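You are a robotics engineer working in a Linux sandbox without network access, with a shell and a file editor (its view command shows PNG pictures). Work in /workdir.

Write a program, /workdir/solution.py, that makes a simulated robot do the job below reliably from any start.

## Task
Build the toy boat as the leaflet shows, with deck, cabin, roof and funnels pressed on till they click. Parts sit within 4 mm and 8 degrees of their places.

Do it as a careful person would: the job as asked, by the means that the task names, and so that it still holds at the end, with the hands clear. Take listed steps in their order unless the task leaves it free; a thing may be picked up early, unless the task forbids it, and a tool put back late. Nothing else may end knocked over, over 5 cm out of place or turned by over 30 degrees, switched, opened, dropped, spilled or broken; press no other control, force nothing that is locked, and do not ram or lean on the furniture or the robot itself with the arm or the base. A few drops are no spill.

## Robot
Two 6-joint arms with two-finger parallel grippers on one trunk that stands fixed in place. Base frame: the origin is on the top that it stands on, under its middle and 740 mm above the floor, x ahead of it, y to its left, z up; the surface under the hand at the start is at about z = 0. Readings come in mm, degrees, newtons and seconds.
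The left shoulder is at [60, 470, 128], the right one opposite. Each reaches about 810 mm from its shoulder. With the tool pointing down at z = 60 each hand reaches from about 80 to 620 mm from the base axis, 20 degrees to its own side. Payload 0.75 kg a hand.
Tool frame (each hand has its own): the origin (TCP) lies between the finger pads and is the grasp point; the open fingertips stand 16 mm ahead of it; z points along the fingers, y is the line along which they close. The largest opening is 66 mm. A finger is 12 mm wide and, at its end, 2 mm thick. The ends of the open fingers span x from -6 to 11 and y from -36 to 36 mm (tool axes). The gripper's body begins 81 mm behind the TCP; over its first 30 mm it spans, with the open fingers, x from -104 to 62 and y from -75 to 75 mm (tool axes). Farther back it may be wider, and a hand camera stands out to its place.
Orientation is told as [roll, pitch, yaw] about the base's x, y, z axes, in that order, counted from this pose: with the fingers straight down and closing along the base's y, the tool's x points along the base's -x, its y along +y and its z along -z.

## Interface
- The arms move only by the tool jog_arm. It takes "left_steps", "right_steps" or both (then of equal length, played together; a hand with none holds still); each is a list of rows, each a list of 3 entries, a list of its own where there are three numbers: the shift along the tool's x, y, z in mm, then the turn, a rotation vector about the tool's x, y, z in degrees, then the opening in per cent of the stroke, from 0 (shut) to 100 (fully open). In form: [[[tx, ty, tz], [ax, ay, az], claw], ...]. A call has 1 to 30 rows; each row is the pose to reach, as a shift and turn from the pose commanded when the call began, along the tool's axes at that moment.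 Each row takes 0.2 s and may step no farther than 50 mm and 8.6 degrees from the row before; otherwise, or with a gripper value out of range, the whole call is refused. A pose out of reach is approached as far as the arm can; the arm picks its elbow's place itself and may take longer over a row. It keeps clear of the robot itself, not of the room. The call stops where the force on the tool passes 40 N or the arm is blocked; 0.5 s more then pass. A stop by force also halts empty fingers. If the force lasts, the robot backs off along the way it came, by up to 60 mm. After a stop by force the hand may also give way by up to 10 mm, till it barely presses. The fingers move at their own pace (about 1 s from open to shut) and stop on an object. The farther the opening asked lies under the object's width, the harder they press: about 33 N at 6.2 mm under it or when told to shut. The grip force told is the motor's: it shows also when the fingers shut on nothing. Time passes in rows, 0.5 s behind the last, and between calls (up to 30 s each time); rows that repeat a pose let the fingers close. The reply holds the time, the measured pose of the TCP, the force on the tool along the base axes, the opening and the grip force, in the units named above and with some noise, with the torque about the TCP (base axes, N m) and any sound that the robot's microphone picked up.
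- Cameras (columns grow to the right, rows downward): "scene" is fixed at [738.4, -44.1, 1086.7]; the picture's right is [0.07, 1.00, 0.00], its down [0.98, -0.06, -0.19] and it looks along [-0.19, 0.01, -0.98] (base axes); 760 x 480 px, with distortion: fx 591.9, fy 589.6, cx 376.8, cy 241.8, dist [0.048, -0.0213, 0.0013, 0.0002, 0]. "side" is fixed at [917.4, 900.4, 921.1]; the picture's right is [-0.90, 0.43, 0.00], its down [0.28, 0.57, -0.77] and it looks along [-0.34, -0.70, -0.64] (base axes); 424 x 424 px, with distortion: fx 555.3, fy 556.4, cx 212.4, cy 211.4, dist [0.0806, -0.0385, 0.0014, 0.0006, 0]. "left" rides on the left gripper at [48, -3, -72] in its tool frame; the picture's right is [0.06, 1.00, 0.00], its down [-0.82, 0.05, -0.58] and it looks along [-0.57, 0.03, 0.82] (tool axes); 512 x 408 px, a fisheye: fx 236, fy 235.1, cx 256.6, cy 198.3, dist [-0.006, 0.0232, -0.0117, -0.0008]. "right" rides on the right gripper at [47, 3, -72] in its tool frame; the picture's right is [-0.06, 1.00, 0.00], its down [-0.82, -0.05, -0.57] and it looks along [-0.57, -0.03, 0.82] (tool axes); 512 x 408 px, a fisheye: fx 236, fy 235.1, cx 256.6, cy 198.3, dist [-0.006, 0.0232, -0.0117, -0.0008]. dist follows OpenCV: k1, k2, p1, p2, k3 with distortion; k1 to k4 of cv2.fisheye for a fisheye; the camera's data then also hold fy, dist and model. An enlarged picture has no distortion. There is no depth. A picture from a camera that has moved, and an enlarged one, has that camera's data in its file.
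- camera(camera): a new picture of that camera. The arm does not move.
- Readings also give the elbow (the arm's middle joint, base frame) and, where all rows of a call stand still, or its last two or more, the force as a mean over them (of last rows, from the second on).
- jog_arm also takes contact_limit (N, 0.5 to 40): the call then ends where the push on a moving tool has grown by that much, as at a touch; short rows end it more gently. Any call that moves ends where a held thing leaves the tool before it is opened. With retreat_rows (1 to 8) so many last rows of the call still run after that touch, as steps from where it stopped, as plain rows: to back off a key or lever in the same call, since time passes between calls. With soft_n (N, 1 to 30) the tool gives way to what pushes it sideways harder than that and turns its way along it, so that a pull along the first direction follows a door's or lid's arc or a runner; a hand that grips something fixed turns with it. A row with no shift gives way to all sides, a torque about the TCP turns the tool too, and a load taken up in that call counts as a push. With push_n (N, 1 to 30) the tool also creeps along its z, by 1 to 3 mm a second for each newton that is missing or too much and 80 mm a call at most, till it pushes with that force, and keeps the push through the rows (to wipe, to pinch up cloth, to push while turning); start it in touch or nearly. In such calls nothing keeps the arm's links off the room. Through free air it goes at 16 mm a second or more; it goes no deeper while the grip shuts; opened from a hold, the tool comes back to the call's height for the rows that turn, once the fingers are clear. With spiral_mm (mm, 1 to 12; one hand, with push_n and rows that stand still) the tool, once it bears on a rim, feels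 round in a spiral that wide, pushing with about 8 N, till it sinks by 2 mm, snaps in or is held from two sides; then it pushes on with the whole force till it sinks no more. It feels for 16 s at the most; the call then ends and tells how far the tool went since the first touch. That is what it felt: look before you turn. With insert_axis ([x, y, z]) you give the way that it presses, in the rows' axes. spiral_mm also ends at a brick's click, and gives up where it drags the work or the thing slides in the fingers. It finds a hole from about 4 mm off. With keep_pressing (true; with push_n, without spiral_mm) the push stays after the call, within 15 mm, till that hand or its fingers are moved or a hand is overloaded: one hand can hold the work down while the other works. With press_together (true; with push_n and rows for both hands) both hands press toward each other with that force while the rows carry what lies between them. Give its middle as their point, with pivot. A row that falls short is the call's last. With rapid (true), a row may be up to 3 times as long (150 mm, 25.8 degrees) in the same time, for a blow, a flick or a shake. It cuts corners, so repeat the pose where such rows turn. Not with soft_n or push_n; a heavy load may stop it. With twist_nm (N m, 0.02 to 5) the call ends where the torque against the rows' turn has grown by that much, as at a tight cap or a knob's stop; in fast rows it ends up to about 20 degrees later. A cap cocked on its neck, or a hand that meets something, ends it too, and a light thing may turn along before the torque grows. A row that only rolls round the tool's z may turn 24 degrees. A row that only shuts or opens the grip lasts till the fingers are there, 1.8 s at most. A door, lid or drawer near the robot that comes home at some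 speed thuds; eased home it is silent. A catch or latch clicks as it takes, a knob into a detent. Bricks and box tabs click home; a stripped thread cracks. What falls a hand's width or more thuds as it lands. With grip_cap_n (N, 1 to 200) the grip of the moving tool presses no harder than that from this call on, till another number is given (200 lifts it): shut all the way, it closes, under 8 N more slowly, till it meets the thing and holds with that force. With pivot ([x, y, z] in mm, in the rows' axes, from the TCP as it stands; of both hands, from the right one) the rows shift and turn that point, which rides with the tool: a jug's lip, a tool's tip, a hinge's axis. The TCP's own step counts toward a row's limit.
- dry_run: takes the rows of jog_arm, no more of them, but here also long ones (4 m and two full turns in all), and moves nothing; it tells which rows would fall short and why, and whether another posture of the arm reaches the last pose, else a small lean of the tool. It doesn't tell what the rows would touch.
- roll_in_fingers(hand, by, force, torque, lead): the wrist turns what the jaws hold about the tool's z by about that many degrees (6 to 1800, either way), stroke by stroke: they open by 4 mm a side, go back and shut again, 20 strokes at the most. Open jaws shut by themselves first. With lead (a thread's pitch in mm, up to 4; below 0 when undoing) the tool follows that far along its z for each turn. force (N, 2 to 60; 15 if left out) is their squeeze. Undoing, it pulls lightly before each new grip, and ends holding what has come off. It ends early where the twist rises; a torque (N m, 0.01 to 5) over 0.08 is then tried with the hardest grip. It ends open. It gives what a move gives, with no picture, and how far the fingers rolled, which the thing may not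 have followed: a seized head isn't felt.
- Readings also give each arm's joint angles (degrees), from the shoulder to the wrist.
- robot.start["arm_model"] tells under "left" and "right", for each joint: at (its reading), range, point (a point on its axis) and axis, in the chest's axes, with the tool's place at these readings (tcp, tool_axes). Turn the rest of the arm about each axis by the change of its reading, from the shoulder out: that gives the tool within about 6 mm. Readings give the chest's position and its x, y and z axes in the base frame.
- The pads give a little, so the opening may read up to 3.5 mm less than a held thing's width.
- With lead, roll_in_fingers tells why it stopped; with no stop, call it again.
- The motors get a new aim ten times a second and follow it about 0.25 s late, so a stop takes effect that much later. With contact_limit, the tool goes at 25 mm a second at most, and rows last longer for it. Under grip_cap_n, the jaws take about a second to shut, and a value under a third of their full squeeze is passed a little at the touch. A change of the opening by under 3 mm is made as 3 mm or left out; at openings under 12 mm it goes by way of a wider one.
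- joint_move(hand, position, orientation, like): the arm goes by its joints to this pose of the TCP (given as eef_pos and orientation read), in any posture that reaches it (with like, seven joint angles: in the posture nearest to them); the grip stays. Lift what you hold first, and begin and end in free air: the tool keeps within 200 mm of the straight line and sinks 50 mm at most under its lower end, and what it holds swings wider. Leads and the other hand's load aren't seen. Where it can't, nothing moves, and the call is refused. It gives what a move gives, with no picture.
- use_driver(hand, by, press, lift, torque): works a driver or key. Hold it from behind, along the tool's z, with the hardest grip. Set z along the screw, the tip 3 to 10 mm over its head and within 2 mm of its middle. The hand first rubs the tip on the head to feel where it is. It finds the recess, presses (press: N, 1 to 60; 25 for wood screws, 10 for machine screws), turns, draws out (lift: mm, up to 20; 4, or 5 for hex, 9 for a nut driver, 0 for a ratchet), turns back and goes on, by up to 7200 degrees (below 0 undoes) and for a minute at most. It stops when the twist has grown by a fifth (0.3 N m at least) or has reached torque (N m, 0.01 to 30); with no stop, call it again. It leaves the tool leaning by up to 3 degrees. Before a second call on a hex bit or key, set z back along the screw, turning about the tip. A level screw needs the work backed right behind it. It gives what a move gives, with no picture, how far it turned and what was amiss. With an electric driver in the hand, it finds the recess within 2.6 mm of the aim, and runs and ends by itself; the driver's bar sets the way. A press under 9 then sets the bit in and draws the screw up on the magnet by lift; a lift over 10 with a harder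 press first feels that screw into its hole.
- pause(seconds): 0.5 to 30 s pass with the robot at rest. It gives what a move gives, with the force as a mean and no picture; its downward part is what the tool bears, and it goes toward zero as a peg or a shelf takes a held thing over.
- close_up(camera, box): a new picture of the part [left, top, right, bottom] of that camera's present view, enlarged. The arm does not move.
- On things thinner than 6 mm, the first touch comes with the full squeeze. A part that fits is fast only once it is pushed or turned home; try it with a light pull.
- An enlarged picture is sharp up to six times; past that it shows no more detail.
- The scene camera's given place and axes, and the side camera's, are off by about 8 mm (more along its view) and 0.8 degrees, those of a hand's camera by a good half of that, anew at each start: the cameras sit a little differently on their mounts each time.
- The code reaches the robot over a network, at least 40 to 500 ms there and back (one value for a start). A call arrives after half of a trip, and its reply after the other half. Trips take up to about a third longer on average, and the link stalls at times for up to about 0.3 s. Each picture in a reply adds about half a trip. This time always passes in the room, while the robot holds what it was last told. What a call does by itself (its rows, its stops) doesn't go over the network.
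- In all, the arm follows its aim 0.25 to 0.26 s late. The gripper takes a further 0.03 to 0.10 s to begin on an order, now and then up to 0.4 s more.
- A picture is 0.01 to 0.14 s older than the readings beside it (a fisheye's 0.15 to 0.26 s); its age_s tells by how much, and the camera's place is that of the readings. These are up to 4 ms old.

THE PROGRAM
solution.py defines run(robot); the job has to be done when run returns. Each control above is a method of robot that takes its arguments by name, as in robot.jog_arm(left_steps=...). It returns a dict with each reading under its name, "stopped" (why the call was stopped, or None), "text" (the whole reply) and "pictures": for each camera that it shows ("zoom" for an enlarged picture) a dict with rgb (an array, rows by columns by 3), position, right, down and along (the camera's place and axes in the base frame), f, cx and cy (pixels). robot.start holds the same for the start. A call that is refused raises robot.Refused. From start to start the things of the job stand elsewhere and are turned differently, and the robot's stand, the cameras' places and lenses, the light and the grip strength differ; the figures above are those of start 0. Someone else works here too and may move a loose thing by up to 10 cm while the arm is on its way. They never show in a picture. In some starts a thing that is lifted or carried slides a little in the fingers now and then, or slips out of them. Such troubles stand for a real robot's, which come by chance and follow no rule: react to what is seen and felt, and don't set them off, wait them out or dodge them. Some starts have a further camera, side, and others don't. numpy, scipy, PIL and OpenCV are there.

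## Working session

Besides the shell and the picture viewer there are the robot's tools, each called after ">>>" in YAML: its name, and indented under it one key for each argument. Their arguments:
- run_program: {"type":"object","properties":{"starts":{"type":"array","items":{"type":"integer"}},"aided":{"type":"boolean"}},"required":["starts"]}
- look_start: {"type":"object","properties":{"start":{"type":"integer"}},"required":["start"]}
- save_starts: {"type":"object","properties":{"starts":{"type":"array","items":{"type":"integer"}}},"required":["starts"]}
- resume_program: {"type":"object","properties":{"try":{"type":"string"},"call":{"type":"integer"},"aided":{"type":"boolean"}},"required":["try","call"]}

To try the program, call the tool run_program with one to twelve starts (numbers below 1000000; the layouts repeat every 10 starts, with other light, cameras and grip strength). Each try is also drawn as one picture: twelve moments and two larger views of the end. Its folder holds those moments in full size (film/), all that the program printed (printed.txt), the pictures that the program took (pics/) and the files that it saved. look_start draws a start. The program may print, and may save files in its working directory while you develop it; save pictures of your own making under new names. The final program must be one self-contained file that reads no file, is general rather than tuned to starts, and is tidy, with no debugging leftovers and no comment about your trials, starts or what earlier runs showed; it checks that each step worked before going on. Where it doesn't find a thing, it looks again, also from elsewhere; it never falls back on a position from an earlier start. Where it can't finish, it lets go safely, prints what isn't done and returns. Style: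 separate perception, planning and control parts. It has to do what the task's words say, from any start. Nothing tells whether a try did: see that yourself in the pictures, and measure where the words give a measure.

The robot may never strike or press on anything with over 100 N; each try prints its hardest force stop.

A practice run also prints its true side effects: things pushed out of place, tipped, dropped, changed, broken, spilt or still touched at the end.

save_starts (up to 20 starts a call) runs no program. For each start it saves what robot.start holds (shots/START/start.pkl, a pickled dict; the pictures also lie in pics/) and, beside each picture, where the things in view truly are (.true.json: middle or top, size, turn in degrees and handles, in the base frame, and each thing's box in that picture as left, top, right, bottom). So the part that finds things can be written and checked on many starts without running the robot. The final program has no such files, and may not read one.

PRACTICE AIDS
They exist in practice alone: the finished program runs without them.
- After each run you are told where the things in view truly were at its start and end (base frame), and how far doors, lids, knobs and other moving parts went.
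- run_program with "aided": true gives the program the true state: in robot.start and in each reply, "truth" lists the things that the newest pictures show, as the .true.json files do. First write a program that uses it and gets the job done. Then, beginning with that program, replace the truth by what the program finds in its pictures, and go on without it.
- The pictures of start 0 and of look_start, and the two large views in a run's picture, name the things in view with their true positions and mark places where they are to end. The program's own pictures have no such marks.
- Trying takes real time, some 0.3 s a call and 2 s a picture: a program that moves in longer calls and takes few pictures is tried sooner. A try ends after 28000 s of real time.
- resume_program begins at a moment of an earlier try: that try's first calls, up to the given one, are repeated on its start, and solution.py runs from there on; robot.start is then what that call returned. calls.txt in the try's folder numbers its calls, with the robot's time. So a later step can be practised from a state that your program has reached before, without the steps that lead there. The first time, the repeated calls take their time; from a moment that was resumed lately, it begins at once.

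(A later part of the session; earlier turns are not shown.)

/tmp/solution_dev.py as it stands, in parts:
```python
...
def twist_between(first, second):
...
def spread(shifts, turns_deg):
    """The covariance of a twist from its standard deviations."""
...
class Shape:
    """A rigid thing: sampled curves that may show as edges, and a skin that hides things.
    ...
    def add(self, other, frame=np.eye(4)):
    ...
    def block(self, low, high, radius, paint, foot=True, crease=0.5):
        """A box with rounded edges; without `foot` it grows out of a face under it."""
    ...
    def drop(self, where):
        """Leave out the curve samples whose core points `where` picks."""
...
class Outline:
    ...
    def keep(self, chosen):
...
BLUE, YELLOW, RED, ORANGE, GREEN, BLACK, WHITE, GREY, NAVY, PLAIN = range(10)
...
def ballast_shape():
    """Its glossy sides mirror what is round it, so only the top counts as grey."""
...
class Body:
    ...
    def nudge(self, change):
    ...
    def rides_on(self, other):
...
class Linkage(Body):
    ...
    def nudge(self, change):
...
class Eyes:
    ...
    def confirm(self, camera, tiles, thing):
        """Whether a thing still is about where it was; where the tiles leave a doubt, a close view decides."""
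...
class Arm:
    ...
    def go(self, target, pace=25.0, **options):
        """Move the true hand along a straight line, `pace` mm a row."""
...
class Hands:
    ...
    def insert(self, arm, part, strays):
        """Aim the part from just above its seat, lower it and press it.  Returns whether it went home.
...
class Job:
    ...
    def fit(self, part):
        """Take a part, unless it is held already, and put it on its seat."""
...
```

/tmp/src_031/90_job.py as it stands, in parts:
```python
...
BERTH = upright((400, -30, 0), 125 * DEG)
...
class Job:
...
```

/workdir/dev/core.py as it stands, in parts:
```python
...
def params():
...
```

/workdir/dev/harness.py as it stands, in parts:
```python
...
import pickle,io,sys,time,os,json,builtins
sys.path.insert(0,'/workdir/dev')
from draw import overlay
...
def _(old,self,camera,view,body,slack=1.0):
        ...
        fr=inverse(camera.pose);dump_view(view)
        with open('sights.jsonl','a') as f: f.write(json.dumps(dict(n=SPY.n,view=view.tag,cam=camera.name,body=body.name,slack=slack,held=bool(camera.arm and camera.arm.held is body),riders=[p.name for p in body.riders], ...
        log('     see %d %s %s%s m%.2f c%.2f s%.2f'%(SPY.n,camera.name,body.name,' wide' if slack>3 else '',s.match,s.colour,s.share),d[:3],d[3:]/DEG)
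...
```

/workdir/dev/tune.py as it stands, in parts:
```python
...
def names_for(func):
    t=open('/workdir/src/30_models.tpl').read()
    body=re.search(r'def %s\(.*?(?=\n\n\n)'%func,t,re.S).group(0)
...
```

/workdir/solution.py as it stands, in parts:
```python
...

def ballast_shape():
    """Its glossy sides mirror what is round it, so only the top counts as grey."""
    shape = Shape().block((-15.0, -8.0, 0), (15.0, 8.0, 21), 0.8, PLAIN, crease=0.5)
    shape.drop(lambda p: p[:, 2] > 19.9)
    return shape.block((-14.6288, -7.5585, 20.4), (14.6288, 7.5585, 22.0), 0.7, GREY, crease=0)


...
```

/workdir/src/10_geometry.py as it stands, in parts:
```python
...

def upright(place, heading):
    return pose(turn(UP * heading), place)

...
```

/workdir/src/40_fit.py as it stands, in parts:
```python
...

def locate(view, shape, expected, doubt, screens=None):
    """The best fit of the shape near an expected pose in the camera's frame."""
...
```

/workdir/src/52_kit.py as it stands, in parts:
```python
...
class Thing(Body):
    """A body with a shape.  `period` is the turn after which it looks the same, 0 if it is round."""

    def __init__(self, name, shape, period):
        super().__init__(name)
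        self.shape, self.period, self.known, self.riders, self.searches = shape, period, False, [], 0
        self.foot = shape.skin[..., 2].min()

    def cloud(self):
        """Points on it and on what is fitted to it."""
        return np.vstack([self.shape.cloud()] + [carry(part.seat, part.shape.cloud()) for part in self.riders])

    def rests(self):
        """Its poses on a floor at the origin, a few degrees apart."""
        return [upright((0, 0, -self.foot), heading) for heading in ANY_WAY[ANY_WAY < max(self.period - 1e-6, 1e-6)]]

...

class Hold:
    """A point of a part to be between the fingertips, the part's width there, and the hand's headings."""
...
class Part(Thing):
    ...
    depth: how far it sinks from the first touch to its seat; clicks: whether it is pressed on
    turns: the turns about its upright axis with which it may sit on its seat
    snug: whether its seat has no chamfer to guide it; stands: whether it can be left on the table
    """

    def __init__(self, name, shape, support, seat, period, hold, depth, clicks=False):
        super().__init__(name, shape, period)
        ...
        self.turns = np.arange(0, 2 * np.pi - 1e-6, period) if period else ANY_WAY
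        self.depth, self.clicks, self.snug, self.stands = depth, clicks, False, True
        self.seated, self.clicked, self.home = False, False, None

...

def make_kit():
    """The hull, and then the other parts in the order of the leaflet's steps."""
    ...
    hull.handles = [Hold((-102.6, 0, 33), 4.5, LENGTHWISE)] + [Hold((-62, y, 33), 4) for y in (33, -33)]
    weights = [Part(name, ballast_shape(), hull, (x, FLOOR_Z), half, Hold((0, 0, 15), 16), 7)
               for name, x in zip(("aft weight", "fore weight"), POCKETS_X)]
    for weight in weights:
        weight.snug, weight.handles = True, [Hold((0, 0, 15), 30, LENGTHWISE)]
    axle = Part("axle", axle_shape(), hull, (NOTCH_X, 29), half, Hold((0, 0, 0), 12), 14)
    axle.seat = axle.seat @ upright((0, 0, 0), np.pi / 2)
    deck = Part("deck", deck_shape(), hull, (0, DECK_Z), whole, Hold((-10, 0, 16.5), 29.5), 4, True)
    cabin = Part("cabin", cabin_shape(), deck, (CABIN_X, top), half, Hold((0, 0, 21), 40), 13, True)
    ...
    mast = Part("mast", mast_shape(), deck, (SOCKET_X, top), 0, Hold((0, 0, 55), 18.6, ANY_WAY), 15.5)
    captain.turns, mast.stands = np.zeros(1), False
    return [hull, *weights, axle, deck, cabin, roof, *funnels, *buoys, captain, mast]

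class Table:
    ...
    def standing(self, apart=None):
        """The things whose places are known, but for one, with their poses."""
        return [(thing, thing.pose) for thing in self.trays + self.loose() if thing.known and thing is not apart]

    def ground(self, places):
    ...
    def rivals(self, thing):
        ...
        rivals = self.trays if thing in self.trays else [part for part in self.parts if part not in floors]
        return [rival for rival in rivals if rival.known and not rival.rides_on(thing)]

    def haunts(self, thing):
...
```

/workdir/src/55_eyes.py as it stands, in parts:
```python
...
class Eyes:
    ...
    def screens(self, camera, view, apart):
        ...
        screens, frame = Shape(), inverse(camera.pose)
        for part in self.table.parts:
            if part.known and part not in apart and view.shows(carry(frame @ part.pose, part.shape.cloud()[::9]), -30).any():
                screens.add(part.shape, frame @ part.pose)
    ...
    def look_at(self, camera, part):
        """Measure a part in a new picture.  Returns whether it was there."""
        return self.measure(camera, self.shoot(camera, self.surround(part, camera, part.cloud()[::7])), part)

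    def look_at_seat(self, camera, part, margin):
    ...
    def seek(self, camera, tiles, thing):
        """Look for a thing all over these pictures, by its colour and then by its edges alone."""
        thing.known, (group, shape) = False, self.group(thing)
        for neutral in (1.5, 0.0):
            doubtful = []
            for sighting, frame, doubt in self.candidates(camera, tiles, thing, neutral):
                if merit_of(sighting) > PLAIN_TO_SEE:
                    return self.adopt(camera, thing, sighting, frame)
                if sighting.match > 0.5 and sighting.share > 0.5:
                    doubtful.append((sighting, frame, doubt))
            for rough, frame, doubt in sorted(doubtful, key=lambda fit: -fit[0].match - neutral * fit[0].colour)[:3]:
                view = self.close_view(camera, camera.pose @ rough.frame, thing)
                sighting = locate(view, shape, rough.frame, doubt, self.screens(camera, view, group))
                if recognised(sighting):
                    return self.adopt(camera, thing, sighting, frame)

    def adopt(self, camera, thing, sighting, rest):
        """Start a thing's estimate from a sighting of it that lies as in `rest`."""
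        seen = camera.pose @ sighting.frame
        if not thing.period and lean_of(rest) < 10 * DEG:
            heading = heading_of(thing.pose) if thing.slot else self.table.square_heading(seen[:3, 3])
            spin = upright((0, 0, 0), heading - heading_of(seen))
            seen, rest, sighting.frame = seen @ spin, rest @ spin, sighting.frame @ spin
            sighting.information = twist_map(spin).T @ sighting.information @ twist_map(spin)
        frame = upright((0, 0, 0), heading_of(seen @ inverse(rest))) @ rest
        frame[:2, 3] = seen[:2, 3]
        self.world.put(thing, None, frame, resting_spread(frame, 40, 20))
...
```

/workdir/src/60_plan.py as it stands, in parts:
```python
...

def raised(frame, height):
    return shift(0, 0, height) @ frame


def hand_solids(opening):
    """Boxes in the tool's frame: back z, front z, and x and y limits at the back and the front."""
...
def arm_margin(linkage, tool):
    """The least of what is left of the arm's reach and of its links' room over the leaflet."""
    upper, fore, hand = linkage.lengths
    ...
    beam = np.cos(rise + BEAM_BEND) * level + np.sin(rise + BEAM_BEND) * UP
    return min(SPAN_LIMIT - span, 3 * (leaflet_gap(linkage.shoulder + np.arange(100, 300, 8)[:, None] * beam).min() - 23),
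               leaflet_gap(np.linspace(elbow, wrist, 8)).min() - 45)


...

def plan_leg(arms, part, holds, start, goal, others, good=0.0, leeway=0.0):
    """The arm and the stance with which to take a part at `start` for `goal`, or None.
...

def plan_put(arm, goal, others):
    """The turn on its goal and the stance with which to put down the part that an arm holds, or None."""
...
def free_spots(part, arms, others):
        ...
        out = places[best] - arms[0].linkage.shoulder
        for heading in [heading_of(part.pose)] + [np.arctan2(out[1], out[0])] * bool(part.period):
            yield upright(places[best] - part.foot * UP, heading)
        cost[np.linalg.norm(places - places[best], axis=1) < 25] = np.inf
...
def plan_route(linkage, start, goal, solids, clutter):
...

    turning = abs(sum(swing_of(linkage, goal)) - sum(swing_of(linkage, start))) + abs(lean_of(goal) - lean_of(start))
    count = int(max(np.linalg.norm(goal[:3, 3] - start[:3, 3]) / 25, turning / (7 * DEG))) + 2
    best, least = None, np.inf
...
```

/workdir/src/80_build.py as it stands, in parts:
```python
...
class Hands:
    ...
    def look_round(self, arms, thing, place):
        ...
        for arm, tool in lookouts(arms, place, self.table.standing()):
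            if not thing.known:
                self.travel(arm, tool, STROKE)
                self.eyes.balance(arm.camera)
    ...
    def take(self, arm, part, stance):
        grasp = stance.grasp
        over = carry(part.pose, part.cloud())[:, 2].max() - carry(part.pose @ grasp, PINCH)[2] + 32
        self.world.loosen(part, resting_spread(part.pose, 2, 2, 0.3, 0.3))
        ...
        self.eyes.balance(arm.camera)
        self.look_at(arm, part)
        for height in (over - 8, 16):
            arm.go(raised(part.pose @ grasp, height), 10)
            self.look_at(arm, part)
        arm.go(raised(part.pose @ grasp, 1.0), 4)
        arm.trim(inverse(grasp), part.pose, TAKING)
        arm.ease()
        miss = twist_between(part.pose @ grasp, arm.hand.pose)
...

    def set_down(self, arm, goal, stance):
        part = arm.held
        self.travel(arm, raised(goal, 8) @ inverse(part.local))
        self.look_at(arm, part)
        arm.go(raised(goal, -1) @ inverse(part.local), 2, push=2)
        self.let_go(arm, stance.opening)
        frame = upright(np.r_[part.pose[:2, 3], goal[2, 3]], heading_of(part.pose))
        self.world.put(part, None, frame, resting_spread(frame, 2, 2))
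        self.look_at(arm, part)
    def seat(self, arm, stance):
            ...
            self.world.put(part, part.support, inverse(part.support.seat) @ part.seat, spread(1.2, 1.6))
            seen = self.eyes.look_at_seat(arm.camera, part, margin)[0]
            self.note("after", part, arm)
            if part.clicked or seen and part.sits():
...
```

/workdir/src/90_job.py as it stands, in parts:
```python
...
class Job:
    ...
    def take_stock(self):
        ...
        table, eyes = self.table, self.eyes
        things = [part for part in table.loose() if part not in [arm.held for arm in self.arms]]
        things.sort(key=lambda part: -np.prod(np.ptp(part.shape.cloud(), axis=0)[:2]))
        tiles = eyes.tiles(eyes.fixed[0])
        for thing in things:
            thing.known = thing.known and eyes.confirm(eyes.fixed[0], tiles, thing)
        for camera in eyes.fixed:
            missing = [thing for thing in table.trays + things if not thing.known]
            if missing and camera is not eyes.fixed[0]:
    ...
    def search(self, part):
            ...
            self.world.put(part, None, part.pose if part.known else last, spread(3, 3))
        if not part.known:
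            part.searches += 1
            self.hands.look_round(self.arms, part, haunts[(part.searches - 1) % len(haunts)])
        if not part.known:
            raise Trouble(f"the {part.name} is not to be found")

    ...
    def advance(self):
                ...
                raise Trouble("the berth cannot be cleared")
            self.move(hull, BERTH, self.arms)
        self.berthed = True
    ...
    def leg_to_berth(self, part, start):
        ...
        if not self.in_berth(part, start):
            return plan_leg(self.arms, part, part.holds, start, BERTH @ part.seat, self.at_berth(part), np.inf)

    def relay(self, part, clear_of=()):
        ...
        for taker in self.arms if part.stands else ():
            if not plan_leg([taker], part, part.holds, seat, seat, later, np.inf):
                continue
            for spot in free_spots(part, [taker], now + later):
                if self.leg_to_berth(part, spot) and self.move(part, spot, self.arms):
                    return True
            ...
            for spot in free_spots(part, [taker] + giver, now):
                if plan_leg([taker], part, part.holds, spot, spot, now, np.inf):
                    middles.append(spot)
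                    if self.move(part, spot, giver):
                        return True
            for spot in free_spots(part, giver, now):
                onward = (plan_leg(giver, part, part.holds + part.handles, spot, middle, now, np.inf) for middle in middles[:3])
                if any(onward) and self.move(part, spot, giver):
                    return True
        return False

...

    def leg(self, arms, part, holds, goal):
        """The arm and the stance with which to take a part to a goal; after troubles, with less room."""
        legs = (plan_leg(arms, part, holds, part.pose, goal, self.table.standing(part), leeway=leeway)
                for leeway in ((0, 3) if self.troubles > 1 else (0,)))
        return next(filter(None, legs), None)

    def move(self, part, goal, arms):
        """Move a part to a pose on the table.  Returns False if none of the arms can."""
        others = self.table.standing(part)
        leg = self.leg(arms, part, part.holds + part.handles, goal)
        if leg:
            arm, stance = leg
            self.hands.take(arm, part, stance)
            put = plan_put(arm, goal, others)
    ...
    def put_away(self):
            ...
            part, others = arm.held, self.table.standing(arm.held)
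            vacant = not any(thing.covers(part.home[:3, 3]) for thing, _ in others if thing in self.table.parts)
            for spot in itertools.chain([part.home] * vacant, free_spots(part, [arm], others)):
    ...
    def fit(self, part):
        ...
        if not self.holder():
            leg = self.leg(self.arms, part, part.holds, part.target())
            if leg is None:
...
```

View /tmp/m.png

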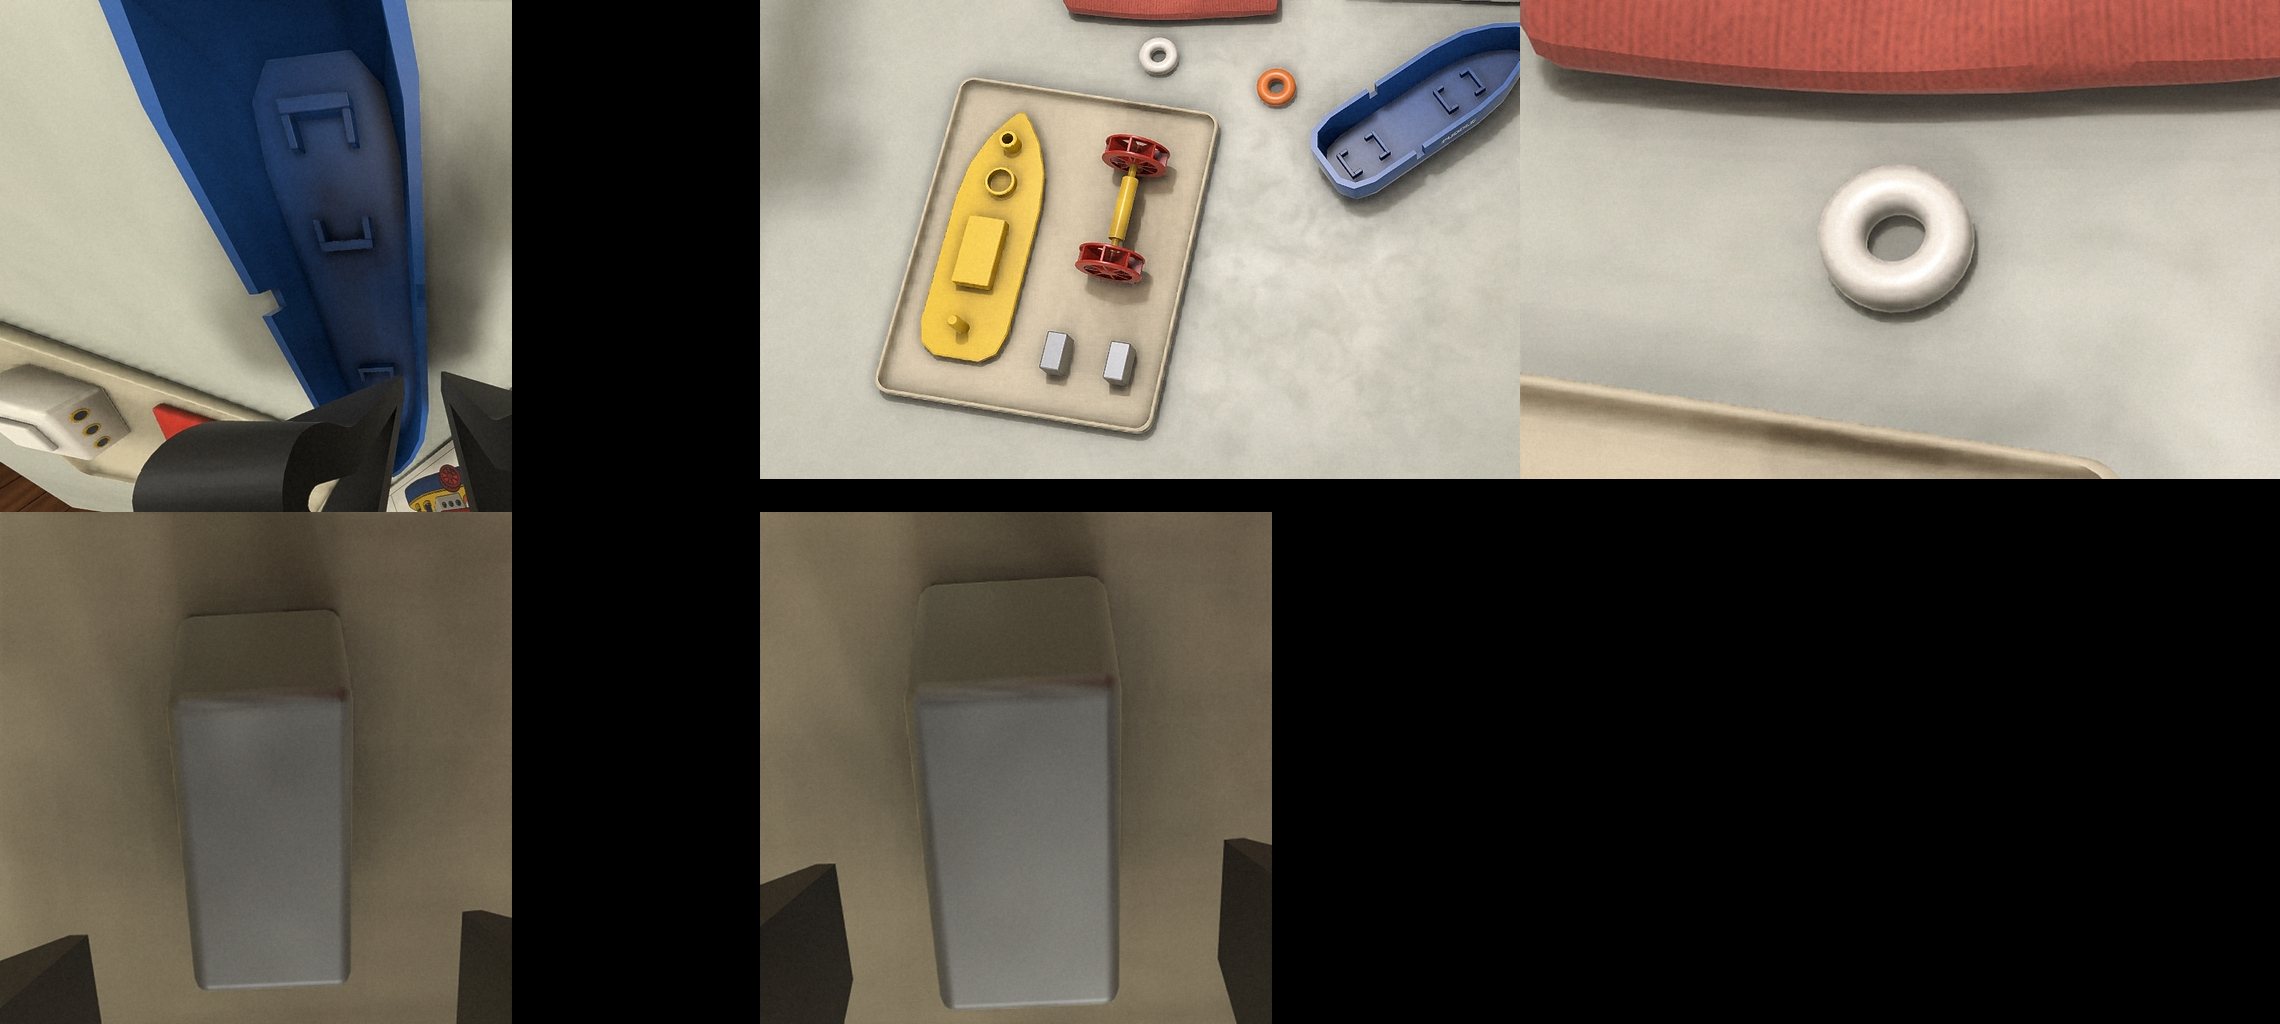

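```bash
cd /workdir && cat > /tmp/e2.py <<'E'
import sys,json;sys.path.insert(0,'/workdir/dev')
from sub import sub
# ---- shapes
sub('30_models.tpl','''def ballast_shape():
    """Its glossy sides mirror what is round it, so only the top counts as grey."""
    shape = Shape().block((-<g_x=15>, -<g_y=8>, 0), (<g_x>, <g_y>, 21), <g_r=0.8>, PLAIN, crease=0.5)
    shape.drop(lambda p: p[:, 2] > 19.9)
    return shape.block((-<g_tx=14.8>, -<g_ty=7.8>, <g_z0=20.4>), (<g_tx>, <g_ty>, <g_z=22>), 0.7, GREY, crease=0)
''','''def ballast_shape(length, width, height):
    """Its glossy sides mirror what is round it, so only the top counts as grey."""
    x, y = length / 2, width / 2
    shape = Shape().block((-x, -y, 0), (x, y, height - 1), 0.8, PLAIN, crease=0.5)
    shape.drop(lambda p: p[:, 2] > height - 2.1)
    return shape.block((0.4 - x, 0.4 - y, height - 1.6), (x - 0.4, y - 0.4, height), 0.7, GREY, crease=0)
''')
# ---- face
sub('40_fit.py','''def locate(view, shape, expected, doubt, screens=None):''','''def face_turn(view, frame):
    """How far the captain is turned from a pose in the camera's frame, as told by the dark spots of his eyes.

    Where they ought to show and do not, he is taken to face away.
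    """
    angles = np.arange(180) * 2 * DEG
    out = np.c_[np.cos(angles), np.sin(angles), 0 * angles]
    points = carry(frame, 7.7 * out + UP * np.array([31.8, 32.8, 29, 28.2])[:, None, None])
    facing = -(unit(points[0]) * (out @ frame[:3, :3].T)).sum(1)
    eyes, cheeks = sample(view.chroma()[0], view.project(points)).reshape(2, 2, -1).mean(1)
    dark = np.min([np.roll(eyes, 5), np.roll(eyes, -5), cheeks], axis=0) - eyes
    votes = np.maximum(dark, 0) * (facing > 0.1) - 0.3 * ramp(facing, 0.1, 0.4)
    scores = np.roll(votes, 34) + np.roll(votes, 56)
    if scores.max() > 0.2:
        return wrapped(angles[scores.argmax()])
    return wrapped(angles[facing.argmin()] + np.pi / 2) if scores[0] < -0.2 else 0.0


def locate(view, shape, expected, doubt, screens=None):''')
sub('55_eyes.py','''        return self.measure(camera, self.shoot(camera, self.surround(part, camera, part.cloud()[::7])), part)
''','''        view = self.shoot(camera, self.surround(part, camera, part.cloud()[::7]))
        seen = self.measure(camera, view, part)
        frame = inverse(camera.pose) @ part.pose
        if seen and part.faced and part is not camera.arm.held and view.focal[0] > 4 * np.linalg.norm(frame[:3, 3]):
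            spin = face_turn(view, frame)
            part.nudge(np.r_[0, 0, 0, UP * spin * (abs(spin) > 3 * DEG)])
        return seen
''')
# ---- kit
sub('52_kit.py','''    """A body with a shape.  `period` is the turn after which it looks the same, 0 if it is round."""

    def __init__(self, name, shape, period):
        super().__init__(name)
        self.shape, self.period, self.known, self.riders, self.searches = shape, period, False, [], 0
        self.foot = shape.skin[..., 2].min()
''','''    """A body with a shape.

    period: the turn after which it looks the same, 0 if it is round
    forms: itself, and what it becomes when it falls over; one of them at the most is known
    """

    def __init__(self, name, shape, period):
        super().__init__(name)
        self.shape, self.period, self.known, self.riders, self.searches = shape, period, False, [], 0
        self.foot, self.forms = shape.skin[..., 2].min(), [self]

    def found(self):
        return any(form.known for form in self.forms)
''')
sub('52_kit.py','''    turns: the turns about its upright axis with which it may sit on its seat
    snug: whether its seat has no chamfer to guide it; stands: whether it can be left on the table
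''','''    turns: the turns about its upright axis with which it may sit on its seat
    handy: the headings, from an arm's bearing, with which that arm takes it easily
    snug: whether its seat has no chamfer to guide it; stands: whether it can be left on the table
    faced: whether it is round but for a face
''')
sub('52_kit.py','''        self.depth, self.clicks, self.snug, self.stands = depth, clicks, False, True
''','''        self.depth, self.clicks, self.handy = depth, clicks, [0.0] * bool(period)
        self.snug, self.stands, self.faced = False, True, False
''')
sub('52_kit.py','''def make_kit():''','''class Fallen(Part):
    """A part that lies with its top towards x, and is turned upright about y.

    `stem` is the height of its pinch over its foot; `own` is the standing part's pose in its frame.
    """

    def __init__(self, part, stem, width, shape=None):
        self.part, self.own = part, pose(turn(EY * np.pi / 2), (-stem, 0, 0))
        period, shape = (np.pi, shape) if shape else (2 * np.pi, Shape().add(part.shape, self.own))
        super().__init__("fallen " + part.name, shape, None, (0, 0), period, Hold((0, 0, 0), width), part.depth)
        self.handy = [120 * DEG, -120 * DEG]

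    def uprights(self, spot, lean):
        """Its poses, in all headings, as it stands on a spot but for a lean from which it will right itself."""
        frame = pose(turn(EY * lean)) @ inverse(self.own)
        frame = raised(frame, -carry(frame, self.shape.cloud())[:, 2].min())
        return [spot @ upright((0, 0, 0), heading) @ frame for heading in ANY_WAY]


def make_kit():''')
sub('52_kit.py','ballast_shape(), hull','ballast_shape(30, 16, 22), hull')
sub('52_kit.py','''        weight.snug, weight.handles = True, [Hold((0, 0, 15), 30, LENGTHWISE)]
''','''        weight.snug, weight.handles = True, [Hold((0, 0, 15), 30, LENGTHWISE)]
        for width, height, pinch in ((30, 16, 9), (16, 30, 15)):
            weight.forms.append(Fallen(weight, 11, width, Shape().add(ballast_shape(22, width, height), shift(0, 0, -height / 2))))
''')
sub('52_kit.py','''    captain.turns, mast.stands = np.zeros(1), False
''','''    captain.turns, captain.handy, captain.faced, mast.stands = np.zeros(1), [np.pi], True, False
    for part in funnels + [captain, mast]:
        part.forms.append(Fallen(part, part.holds[0].pinch[2], part.holds[0].width))
''')
sub('52_kit.py','''        return [(thing, thing.pose) for thing in self.trays + self.loose() if thing.known and thing is not apart]
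''','''        return [(form, form.pose) for form in known_forms(self.trays + self.loose()) if form is not apart]
''')
sub('52_kit.py','''        return [rival for rival in rivals if rival.known and not rival.rides_on(thing)]
''','''        return [rival for rival in known_forms(rivals) if not rival.rides_on(thing)]
''')
sub('52_kit.py','''class Hold:''','''def known_forms(things):
    return [form for thing in things for form in thing.forms if form.known]


class Hold:''')
sub('60_plan.py','''def raised(frame, height):
    return shift(0, 0, height) @ frame


''','')
sub('10_geometry.py','''def upright(place, heading):''','''def raised(frame, height):
    return shift(0, 0, height) @ frame


def upright(place, heading):''')
# ---- eyes
sub('55_eyes.py','''        for part in self.table.parts:
            if part.known and part not in apart and''','''        for part in known_forms(self.table.parts):
            if part not in apart and''')
sub('55_eyes.py','''        """Look for a thing all over these pictures, by its colour and then by its edges alone."""
        thing.known, (group, shape) = False, self.group(thing)
        for neutral in (1.5, 0.0):
            doubtful = []
            for sighting, frame, doubt in self.candidates(camera, tiles, thing, neutral):
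                if merit_of(sighting) > PLAIN_TO_SEE:
                    return self.adopt(camera, thing, sighting, frame)
                if sighting.match > 0.5 and sighting.share > 0.5:
                    doubtful.append((sighting, frame, doubt))
            for rough, frame, doubt in sorted(doubtful, key=lambda fit: -fit[0].match - neutral * fit[0].colour)[:3]:
                view = self.close_view(camera, camera.pose @ rough.frame, thing)
                sighting = locate(view, shape, rough.frame, doubt, self.screens(camera, view, group))
                if recognised(sighting):
                    return self.adopt(camera, thing, sighting, frame)
''','''        """Look for a thing all over these pictures, by its colour and then by its edges alone.

        A thing that has been lost may have fallen over, so the best fit among all its forms counts.
        """
        forms = thing.forms if thing.slot or thing.searches else [thing]
        for neutral in (1.5, 0.0):
            fits = [fit for form in forms for fit in self.recognise(camera, tiles, form, neutral, len(forms) == 1)]
            if fits:
                return self.adopt(camera, *max(fits, key=lambda fit: 2 * fit[1].match + fit[1].colour))

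    def recognise(self, camera, tiles, thing, neutral, hasty):
        """Sightings of a thing, each with its rest, that a close view bears out; in haste, the first sure one."""
        (group, shape), doubtful, fits = self.group(thing), [], []
        for sighting, frame, doubt in self.candidates(camera, tiles, thing, neutral):
            if hasty and merit_of(sighting) > PLAIN_TO_SEE:
                return [(thing, sighting, frame)]
            if sighting.match > 0.5 and sighting.share > 0.5:
                doubtful.append((sighting, frame, doubt))
        for rough, frame, doubt in sorted(doubtful, key=lambda fit: -fit[0].match - neutral * fit[0].colour)[:3]:
            if not (hasty and fits):
                view = self.close_view(camera, camera.pose @ rough.frame, thing)
                sighting = locate(view, shape, rough.frame, doubt, self.screens(camera, view, group))
                fits += [(thing, sighting, frame)] * bool(recognised(sighting))
        return fits
''')
sub('55_eyes.py','if not thing.period and lean_of(rest) < 10 * DEG:','if not thing.period:')
# ---- plan
sub('60_plan.py','''    """The least of what is left of the arm's reach and of its links' room over the leaflet."""''','''    """The least of what is left of the arm's reach, of its wrist's bend and of its links' room over the leaflet."""''')
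sub('60_plan.py','''    return min(SPAN_LIMIT - span, 3 * (leaflet_gap(linkage.shoulder + np.arange(100, 300, 8)[:, None] * beam).min() - 23),
               leaflet_gap(np.linspace(elbow, wrist, 8)).min() - 45)
''','''    forearm, aside = (wrist - elbow) / fore, np.array([-level[1], level[0], 0])
    ahead, across, under = np.array([forearm, aside, forearm[2] * level - (forearm @ level) * UP]) @ tool[:3, 2]
    return min(SPAN_LIMIT - span, 600 * (ahead + 0.5), 600 * (under + 0.6 * abs(across) - 0.17),
               3 * (leaflet_gap(linkage.shoulder + np.arange(100, 300, 8)[:, None] * beam).min() - 23),
               leaflet_gap(np.linspace(elbow, wrist, 8)).min() - 45)
''')
sub('60_plan.py','''        for heading in [heading_of(part.pose)] + [np.arctan2(out[1], out[0])] * bool(part.period):
''','''        for heading in [heading_of(part.pose)] + [np.arctan2(out[1], out[0]) + handy for handy in part.handy]:
''')
sub('60_plan.py','''    turning = abs(sum(swing_of(linkage, goal)) - sum(swing_of(linkage, start))) + abs(lean_of(goal) - lean_of(start))
''','''    swing = sum(swing_of(linkage, goal)) - sum(swing_of(linkage, start))
    turning = abs(swing) + np.linalg.norm(turn_vector(start[:3, :3].T @ turn(-UP * swing) @ goal[:3, :3]))
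''')
E
python /tmp/e2.py && python - <<'E'
import json
P=json.load(open('/workdir/src/params.json'));print({k:v for k,v in P.items() if k[0]=='g'})
E
```

```text
{'g_tx': 14.6288, 'g_ty': 7.5585}
```

```bash
cd /workdir && cat > /tmp/e3.py <<'E'
import sys,json,re;sys.path.insert(0,'/workdir/dev')
from sub import sub
s=open('/workdir/src/52_kit.py').read()
a=s.index('class Fallen(Part)');b=s.index('def make_kit')
s=s[:a]+'''class Fallen(Part):
    """A part that has fallen over.  It is held at its origin, and turned upright about y, with x to the top.

    own: the standing part's pose in its frame; lean: a lean from which the part will right itself
    """

    def __init__(self, part, shape, period, width, own, lean):
        super().__init__("fallen " + part.name, shape, None, (0, 0), period, Hold((0, 0, 0), width), part.depth)
        self.part, self.own, self.lean, self.handy = part, own, lean, [120 * DEG, -120 * DEG]

    def on_end(self, spot):
        """Its poses, in various headings, as it leans on a spot."""
        frame = pose(turn(EY * (self.lean - np.pi / 2)))
        frame = raised(frame, -carry(frame, self.shape.cloud())[:, 2].min())
        return [upright(spot[:3, 3], heading) @ frame for heading in ANY_WAY[::2]]

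    def righted(self):
        """The standing part's pose in its frame; if either end may be the top, the upper one is."""
        return max((upright((0, 0, 0), angle) @ self.own for angle in self.turns), key=lambda own: (self.pose @ own)[2, 2])


def fallen_peg(part):
    hold = part.holds[0]
    own = pose(turn(EY * np.pi / 2)) @ shift(*-hold.pinch)
    return Fallen(part, Shape().add(part.shape, own), 2 * np.pi, hold.width, own, 15 * DEG)


def fallen_weight(weight, width, height, spin):
    shape = Shape().add(ballast_shape(22, width, height), shift(0, 0, -height / 2))
    return Fallen(weight, shape, np.pi, width, pose(turn(EY * np.pi / 2)) @ upright((0, 0, -11), spin), 20 * DEG)


'''+s[b:]
open('/workdir/src/52_kit.py','w').write(s)
sub('52_kit.py','''        for width, height, pinch in ((30, 16, 9), (16, 30, 15)):
            weight.forms.append(Fallen(weight, 11, width, Shape().add(ballast_shape(22, width, height), shift(0, 0, -height / 2))))
''','''        weight.forms += [fallen_weight(weight, 30, 16, np.pi / 2), fallen_weight(weight, 16, 30, 0)]
''')
sub('52_kit.py','part.forms.append(Fallen(part, part.holds[0].pinch[2], part.holds[0].width))','part.forms.append(fallen_peg(part))')
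s=open('/workdir/src/60_plan.py').read()
a=s.index('def plan_leg(');b=s.index('def plan_put')
s=s[:a]+'''def plan_leg(arms, part, holds, start, goals, others, good=0.0, leeway=0.0):
    """The arm and the stance with which to take a part at `start`, and which of the goals for; or None.

    `others` lists the other things with their poses.  A cost under `good` is good enough; the
    leeway cuts down the room that the hand and the arm keep.
    """
    here, theres = Site(part, start, others, 45, leeway), [Site(part, goal, others, part.depth + 20, leeway) for goal in goals]
    options = []
    for arm, hold, tilt in itertools.product(arms, holds, TILTS):
        turns = np.zeros(1) if hold.pinch[:2].any() else part.turns
        steps = np.round(turns * len(hold.headings) / (2 * np.pi)).astype(int)
        grasps = [grasp_pose(hold.pinch, heading, tilt, part.foot) for heading in hold.headings]
        takes = np.array([here.strain(arm, grasp) for grasp in grasps])
        takes += abs(tilt - 8 * DEG) / (3 * DEG) + 10 * (hold in part.handles)
        for there in theres if np.isfinite(takes).any() else []:
            puts = [there.strain(arm, grasp) for grasp in grasps]
            options += [(takes[k] + puts[j], arm, hold, grasps[k], there, grasps[j])
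                        for k in range(len(grasps)) for j in (k + steps) % len(grasps)]
    best, least = None, np.inf
    for strain, arm, hold, take, there, put in sorted(options, key=lambda option: option[0]):
        if strain >= least or least < good:
            break
        cost = strain + here.stance(hold, take).cost
        if cost < least and cost + there.stance(hold, put).cost < least:
            best, least = (arm, here.stance(hold, take), there.frame), cost + there.stance(hold, put).cost
    return best


'''+s[b:]
open('/workdir/src/60_plan.py','w').write(s)
# ---- hands
sub('80_build.py','''            if not thing.known:
                self.travel''','''            if not thing.found():
                self.travel''')
sub('80_build.py','''        grasp = stance.grasp
        over =''','''        grasp, planned = stance.grasp, part.pose
        over =''')
sub('80_build.py','''        self.look_at(arm, part)
        for height in (over - 8, 16):
            arm.go(raised(part.pose @ grasp, height), 10)
            self.look_at(arm, part)
''','''        self.look_at(arm, part)
        for height in (over - 8, 16):
            if np.linalg.norm(twist_between(planned, part.pose)[3:]) > 14 * DEG:
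                raise Trouble(f"the {part.name} is turned otherwise than was thought")
            arm.go(raised(part.pose @ grasp, height), 10)
            self.look_at(arm, part)
''')
sub('80_build.py','''    def set_down(self, arm, goal, stance):
        part = arm.held
''','''    def right(self, arm):
        """From now on, count the fallen part that the arm holds as the standing one."""
        fallen, part = arm.held, arm.held.part
        fallen.known, part.known = False, True
        arm.held = self.world.put(part, arm.hand, fallen.local @ fallen.righted(), spread(1, 2))
        return part

    def set_down(self, arm, goal, stance):
        """Leave the held part at a pose on the table; a fallen one that is set on end stands from then on."""
        part, height = arm.held, goal[2, 3]
''')
sub('80_build.py','''        self.let_go(arm, stance.opening)
        frame = upright(np.r_[part.pose[:2, 3], goal[2, 3]], heading_of(part.pose))
''','''        if lean_of(goal) > 60 * DEG:
            part, height = self.right(arm), 0
        self.let_go(arm, stance.opening)
        frame = upright(np.r_[part.pose[:2, 3], height], heading_of(part.pose))
''')
sub('80_build.py','''            seen = self.eyes.look_at_seat(arm.camera, part, margin)[0]
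''','''            seen = self.eyes.look_at_seat(arm.camera, part, margin)[0] and (not part.faced or self.eyes.look_at(arm.camera, part))
''')
# ---- job
sub('90_job.py','''        things = [part for part in table.loose() if part not in [arm.held for arm in self.arms]]
''','''        things = [part for part in table.loose() if not any(arm.held in part.forms for arm in self.arms)]
''')
sub('90_job.py','''        for thing in things:
            thing.known = thing.known and eyes.confirm(eyes.fixed[0], tiles, thing)
''','''        for form in known_forms(things):
            form.known = eyes.confirm(eyes.fixed[0], tiles, form)
''')
sub('90_job.py','for thing in table.trays + things if not thing.known]','for thing in table.trays + things if not thing.found()]')
sub('90_job.py','''        if not part.known:
            raise Trouble(f"the {part.name} is not to be found")''','''        if not part.found():
            raise Trouble(f"the {part.name} is not to be found")''')
sub('90_job.py','''            if not part.known:
                return self.search(part)
        if not waiting:
            return self.inspect()
''','''            if not part.found():
                return self.search(part)
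        if not waiting:
            return self.inspect()
        for form in known_forms(waiting):
            if form not in waiting and (form.part.stands or self.berthed and form.part is waiting[0]):
                return self.stand_up(form)
''')
sub('90_job.py','self.move(hull, BERTH, self.arms)','self.move(hull, [BERTH], self.arms)')
sub('90_job.py','start, BERTH @ part.seat, self.at_berth(part), np.inf)','start, [BERTH @ part.seat], self.at_berth(part), np.inf)')
sub('90_job.py','part.holds, seat, seat, later','part.holds, seat, [seat], later')
sub('90_job.py','self.move(part, spot, self.arms)','self.move(part, [spot], self.arms)')
sub('90_job.py','part.holds, spot, spot, now','part.holds, spot, [spot], now')
sub('90_job.py','''                    if self.move(part, spot, giver):
                        return True
            for spot in free_spots(part, giver, now):
                onward = (plan_leg(giver, part, part.holds + part.handles, spot, middle, now, np.inf) for middle in middles[:3])
                if any(onward) and self.move(part, spot, giver):
                    return True
''','''                    if self.move(part, [spot], giver):
                        return True
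            for spot in free_spots(part, giver, now):
                if plan_leg(giver, part, part.holds + part.handles, spot, middles[:3], now, np.inf) and self.move(part, [spot], giver):
                    return True
''')
sub('90_job.py','''    def leg(self, arms, part, holds, goal):
        """The arm and the stance with which to take a part to a goal; after troubles, with less room."""
        legs = (plan_leg(arms, part, holds, part.pose, goal, self.table.standing(part), leeway=leeway)
''','''    def stand_up(self, fallen):
        """Turn a fallen part upright in the hand: onto the table or, if it cannot stand, onto its seat."""
        part, others = fallen.part, self.table.standing(fallen)
        if part.stands:
            spots = [spot for arm in self.arms for spot in itertools.islice(free_spots(fallen, [arm], others), 0, 6, 3)]
            goals = [goal for spot in spots for goal in fallen.on_end(spot * (1, 1, 0, 1))]
        else:
            goals = [part.target() @ upright((0, 0, 0), heading) @ inverse(fallen.own) for heading in ANY_WAY]
        if part.stands and self.move(fallen, goals, self.arms):
            return
        leg = not part.stands and self.leg(self.arms, fallen, fallen.holds, goals)
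        if leg:
            arm, stance, _ = leg
            self.hands.take(arm, fallen, stance)
            arm.hold = self.hands.right(arm).holds[0]
            return self.fit(part)
        for arms in [[arm] for arm in self.arms] + [self.arms]:
            for spot in free_spots(fallen, arms, others):
                if plan_leg(arms, fallen, fallen.holds, spot, goals, others, np.inf) and self.move(fallen, [spot], self.arms):
                    return
        raise Trouble(f"no arm can stand the {part.name} up")

    def leg(self, arms, part, holds, goals):
        """The way to take a part to one of these goals; after troubles, with less room."""
        legs = (plan_leg(arms, part, holds, part.pose, goals, self.table.standing(part), leeway=leeway)
''')
sub('90_job.py','''    def move(self, part, goal, arms):
        """Move a part to a pose on the table.  Returns False if none of the arms can."""
        others = self.table.standing(part)
        leg = self.leg(arms, part, part.holds + part.handles, goal)
        if leg:
            arm, stance = leg
''','''    def move(self, part, goals, arms):
        """Move a part to one of these poses on the table.  Returns False if none of the arms can."""
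        others = self.table.standing(part)
        leg = self.leg(arms, part, part.holds + part.handles, goals)
        if leg:
            arm, stance, goal = leg
''')
sub('90_job.py','for thing, _ in others if thing in self.table.parts)','for thing, _ in others if thing not in self.table.trays)')
sub('90_job.py','leg = self.leg(self.arms, part, part.holds, part.target())','leg = self.leg(self.arms, part, part.holds, [part.target()])')
sub('90_job.py','fallen.on_end(spot * (1, 1, 0, 1))','fallen.on_end(spot[:2, 3])')
sub('52_kit.py','''    def on_end(self, spot):
        """Its poses, in various headings, as it leans on a spot."""''','''    def on_end(self, place):
        """Its poses, in various headings, as it stands with that lean at a place on the table."""''')
sub('52_kit.py','upright(spot[:3, 3], heading) @ frame','upright((*place, 0), heading) @ frame')
E
python /tmp/e3.py && cat > dev/upgrade.py <<'E'
def upgrade(J):
    for c in J.eyes.fixed+[a.camera for a in J.arms]: c.__dict__.setdefault('balanced',False)
    for t in J.table.trays: t.__dict__.setdefault('forms',[t])
    for p,q in zip(J.table.parts,make_kit()):
        if 'forms' not in p.__dict__:
            p.forms=[p]+q.forms[1:]
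            for f in p.forms[1:]: f.part=p
        for k in('holds','handles','stands','snug','depth','handy','faced'): setattr(p,k,getattr(q,k))
        for k,v in q.__dict__.items(): p.__dict__.setdefault(k,v)
        for f,g in zip(p.forms[1:],q.forms[1:]):
            for k in('holds','handles','shape','own','lean','handy','foot'): setattr(f,k,getattr(g,k))
    for p in J.table.parts:
        if p.seated: J.table.mark(p,True)
    for a in J.arms: a.hold=a.held and a.held.holds[0]
    for k,v in Table().__dict__.items(): J.table.__dict__.setdefault(k,v)
    return J
E
sed -i 's/for p in self.table.parts if p.known or p is body}/for q in self.table.parts for p in q.forms if p.known or p is body}/' dev/harness.py
cat > /tmp/t15.py <<'E'
__name__='x';exec(open('/tmp/t12.py').read())
rs=np.random.default_rng(0);out=[]
for r in rows:
    if r['held']: continue
    v=getview(r);w=rs.uniform(-180,180);true=r['frame']@upright((0,0,0),r['err']*DEG)
    out.append(wrapped(face_turn(v,true@upright((0,0,0),w*DEG))+w*DEG)/DEG)
print(np.round(out),np.mean(out),np.std(out))
E
python /tmp/t15.py; cat dev/t_mover.py
```

```text
[ 1.  3.  3.  2.  1.  3.  2.  3.  2.  3.  2.  1.  1.  0.  1.  1.  1.  1. -0.  0.  0. -1. -1. -1. -0.  0. -1.  1.  1.  2.  2.  0.  1.  2.  1.  2.  1.  0.  0.  1.  2.  2.  2.  2.  1.  0.  2.  0.  0.
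  2.  1.  0.  2.  1.  3.  2.  0.  1.  1.  1.  2.  1.  3.  3. -0. -0. -0.  1.  1.  2.  0.  2.  3.  2.  2.  1.  1.  0.  2. -0.  1.  1.  1.  1.  1.  0.  0. -0.  1.  2.  2.  0.] 1.0686086533937411 0.9702855357038658
"""planner alone, with a simulated mover: python dev/t_mover.py seed0 seed1 [name]"""
exec(open('/workdir/dev/cp.py').read())
import io,contextlib,builtins
LEAF=[(196,156,87),(193,72,89),(193,76,99),(198,119,89),(198,104,88),(188,75,92),(190,73,83),(186,145,81),(178,130,86),(196,136,88)]
RUNS={int(r.split('start')[1])%10:r for r in sorted(glob.glob('runs/02[67]*'))}
def ring_of(t,frame): return cv2.convexHull(carry(frame,t.cloud())[:,:2].astype(np.float32))
def gap(t,frame,o,of):
    a,b=ring_of(t,frame),ring_of(o,of)
    if cv2.intersectConvexConvex(a,b)[0]>0: return -1
    return min(min(-cv2.pointPolygonTest(a,tuple(map(float,p[0])),True) for p in b),min(-cv2.pointPolygonTest(b,tuple(map(float,p[0])),True) for p in a))
def displace(J,rng,lay,name):
    T=J.table;C=[p for p in T.loose() if p.name!='mast' and not p.riders and (not name or name in p.name)]
    if not C: return None
    p=C[rng.integers(len(C))];tray=next((t for t in T.trays if t.covers(p.pose[:3,3])),None)
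    for _ in range(200):
        a=rng.uniform(0,2*np.pi);f=p.pose@upright((0,0,0),rng.uniform(-22,22)*DEG);f[:2,3]+=rng.uniform(30,100)*np.array([np.cos(a),np.sin(a)])
        pts=carry(f,p.cloud())
        if tray:
            q=carry(inverse(tray.pose),pts)
            if (np.abs(q[:,:2])>(104,129)).any(): continue
        else:
            x,y,h=LEAF[lay];q=carry(inverse(upright((x,y,0),h*DEG)),pts)
            if ((np.abs(q[:,0])<215)&(q[:,1]>-102)).any() or pts[:,0].max()>690: continue
            if ((pts[:,0]<305)&(np.abs(pts[:,1]+254)<115)).any(): continue
            if any(gap(p,f,t,t.pose)<4 for t in T.trays): continue
        if any(gap(p,f,o,o.pose)<4 for o in T.loose() if o is not p): continue
        old=p.pose;p.local=f;return '%s %s->%s'%(p.name,old[:2,3].round(),f[:2,3].round())
def take(self,arm,part,st):
    if part.home is None: part.home=part.pose
    EV.append('%s:%s'%(arm.side[0],part.name[:7]));arm.hold=st.hold;arm.held=self.world.put(part,arm.hand,inverse(st.grasp),spread(1,1))
def set_down(self,arm,goal,st):
    part,arm.held=arm.held,None;self.world.put(part,None,goal,spread(1,1));EV[-1]+='>%d,%d'%tuple(goal[:2,3])
    for o in self.table.loose()+self.table.trays:
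        if o is not part and not(o in self.table.trays and o.covers(goal[:3,3])) and gap(part,goal,o,o.pose)<1: BAD.append('%s hits %s'%(part.name,o.name))
def seat(self,arm,st):
    part,arm.held=arm.held,None;self.world.put(part,part.support,inverse(part.support.seat)@part.seat,spread(1,1));self.table.mark(part,True)
Hands.take,Hands.set_down,Hands.seat=take,set_down,seat
Job.start_up=Job.clear_hands=lambda s:None
Job.inspect=lambda s:setattr(s,'inspected',True)
def trial(seed,name=None,verbose=False):
    global EV,BAD
    rng=np.random.default_rng(seed);lay=seed%10;J=load_cp(sorted(glob.glob(RUNS[lay]+'/cp_*'),key=lambda f:int(f.split('_')[-1][:-4]))[0]);EV=[];BAD=[];what=[]
    when=rng.integers(0,6) if rng.random()<.6 else rng.integers(5,16);count=[0]
    def stock(s):
        if count[0]==when: what.append(displace(J,rng,lay,name))
        count[0]+=1
    Job.take_stock=stock;out=io.StringIO();t=time.time()
    with contextlib.redirect_stdout(out): J.build()
    left=[p.name for p in J.table.waiting()]
    if left or BAD or verbose or len(EV)>19: print(seed,'FAIL' if left else 'ok',left[:1],BAD,'at',when,what,len(EV),'moves, troubles',out.getvalue().count('Trouble'),'%.0fs'%(time.time()-t),flush=True)
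    if verbose: print(' '.join(EV));print(out.getvalue()[:300])
    return J,bool(left or BAD)
if __name__=='__main__':
    a,b=map(int,sys.argv[1:3]);t=time.time()
    print('bad',sum(trial(s,(sys.argv[3:]+[None])[0],b-a==1)[1] for s in range(a,b)),'of',b-a,'%.0fs'%(time.time()-t))
```

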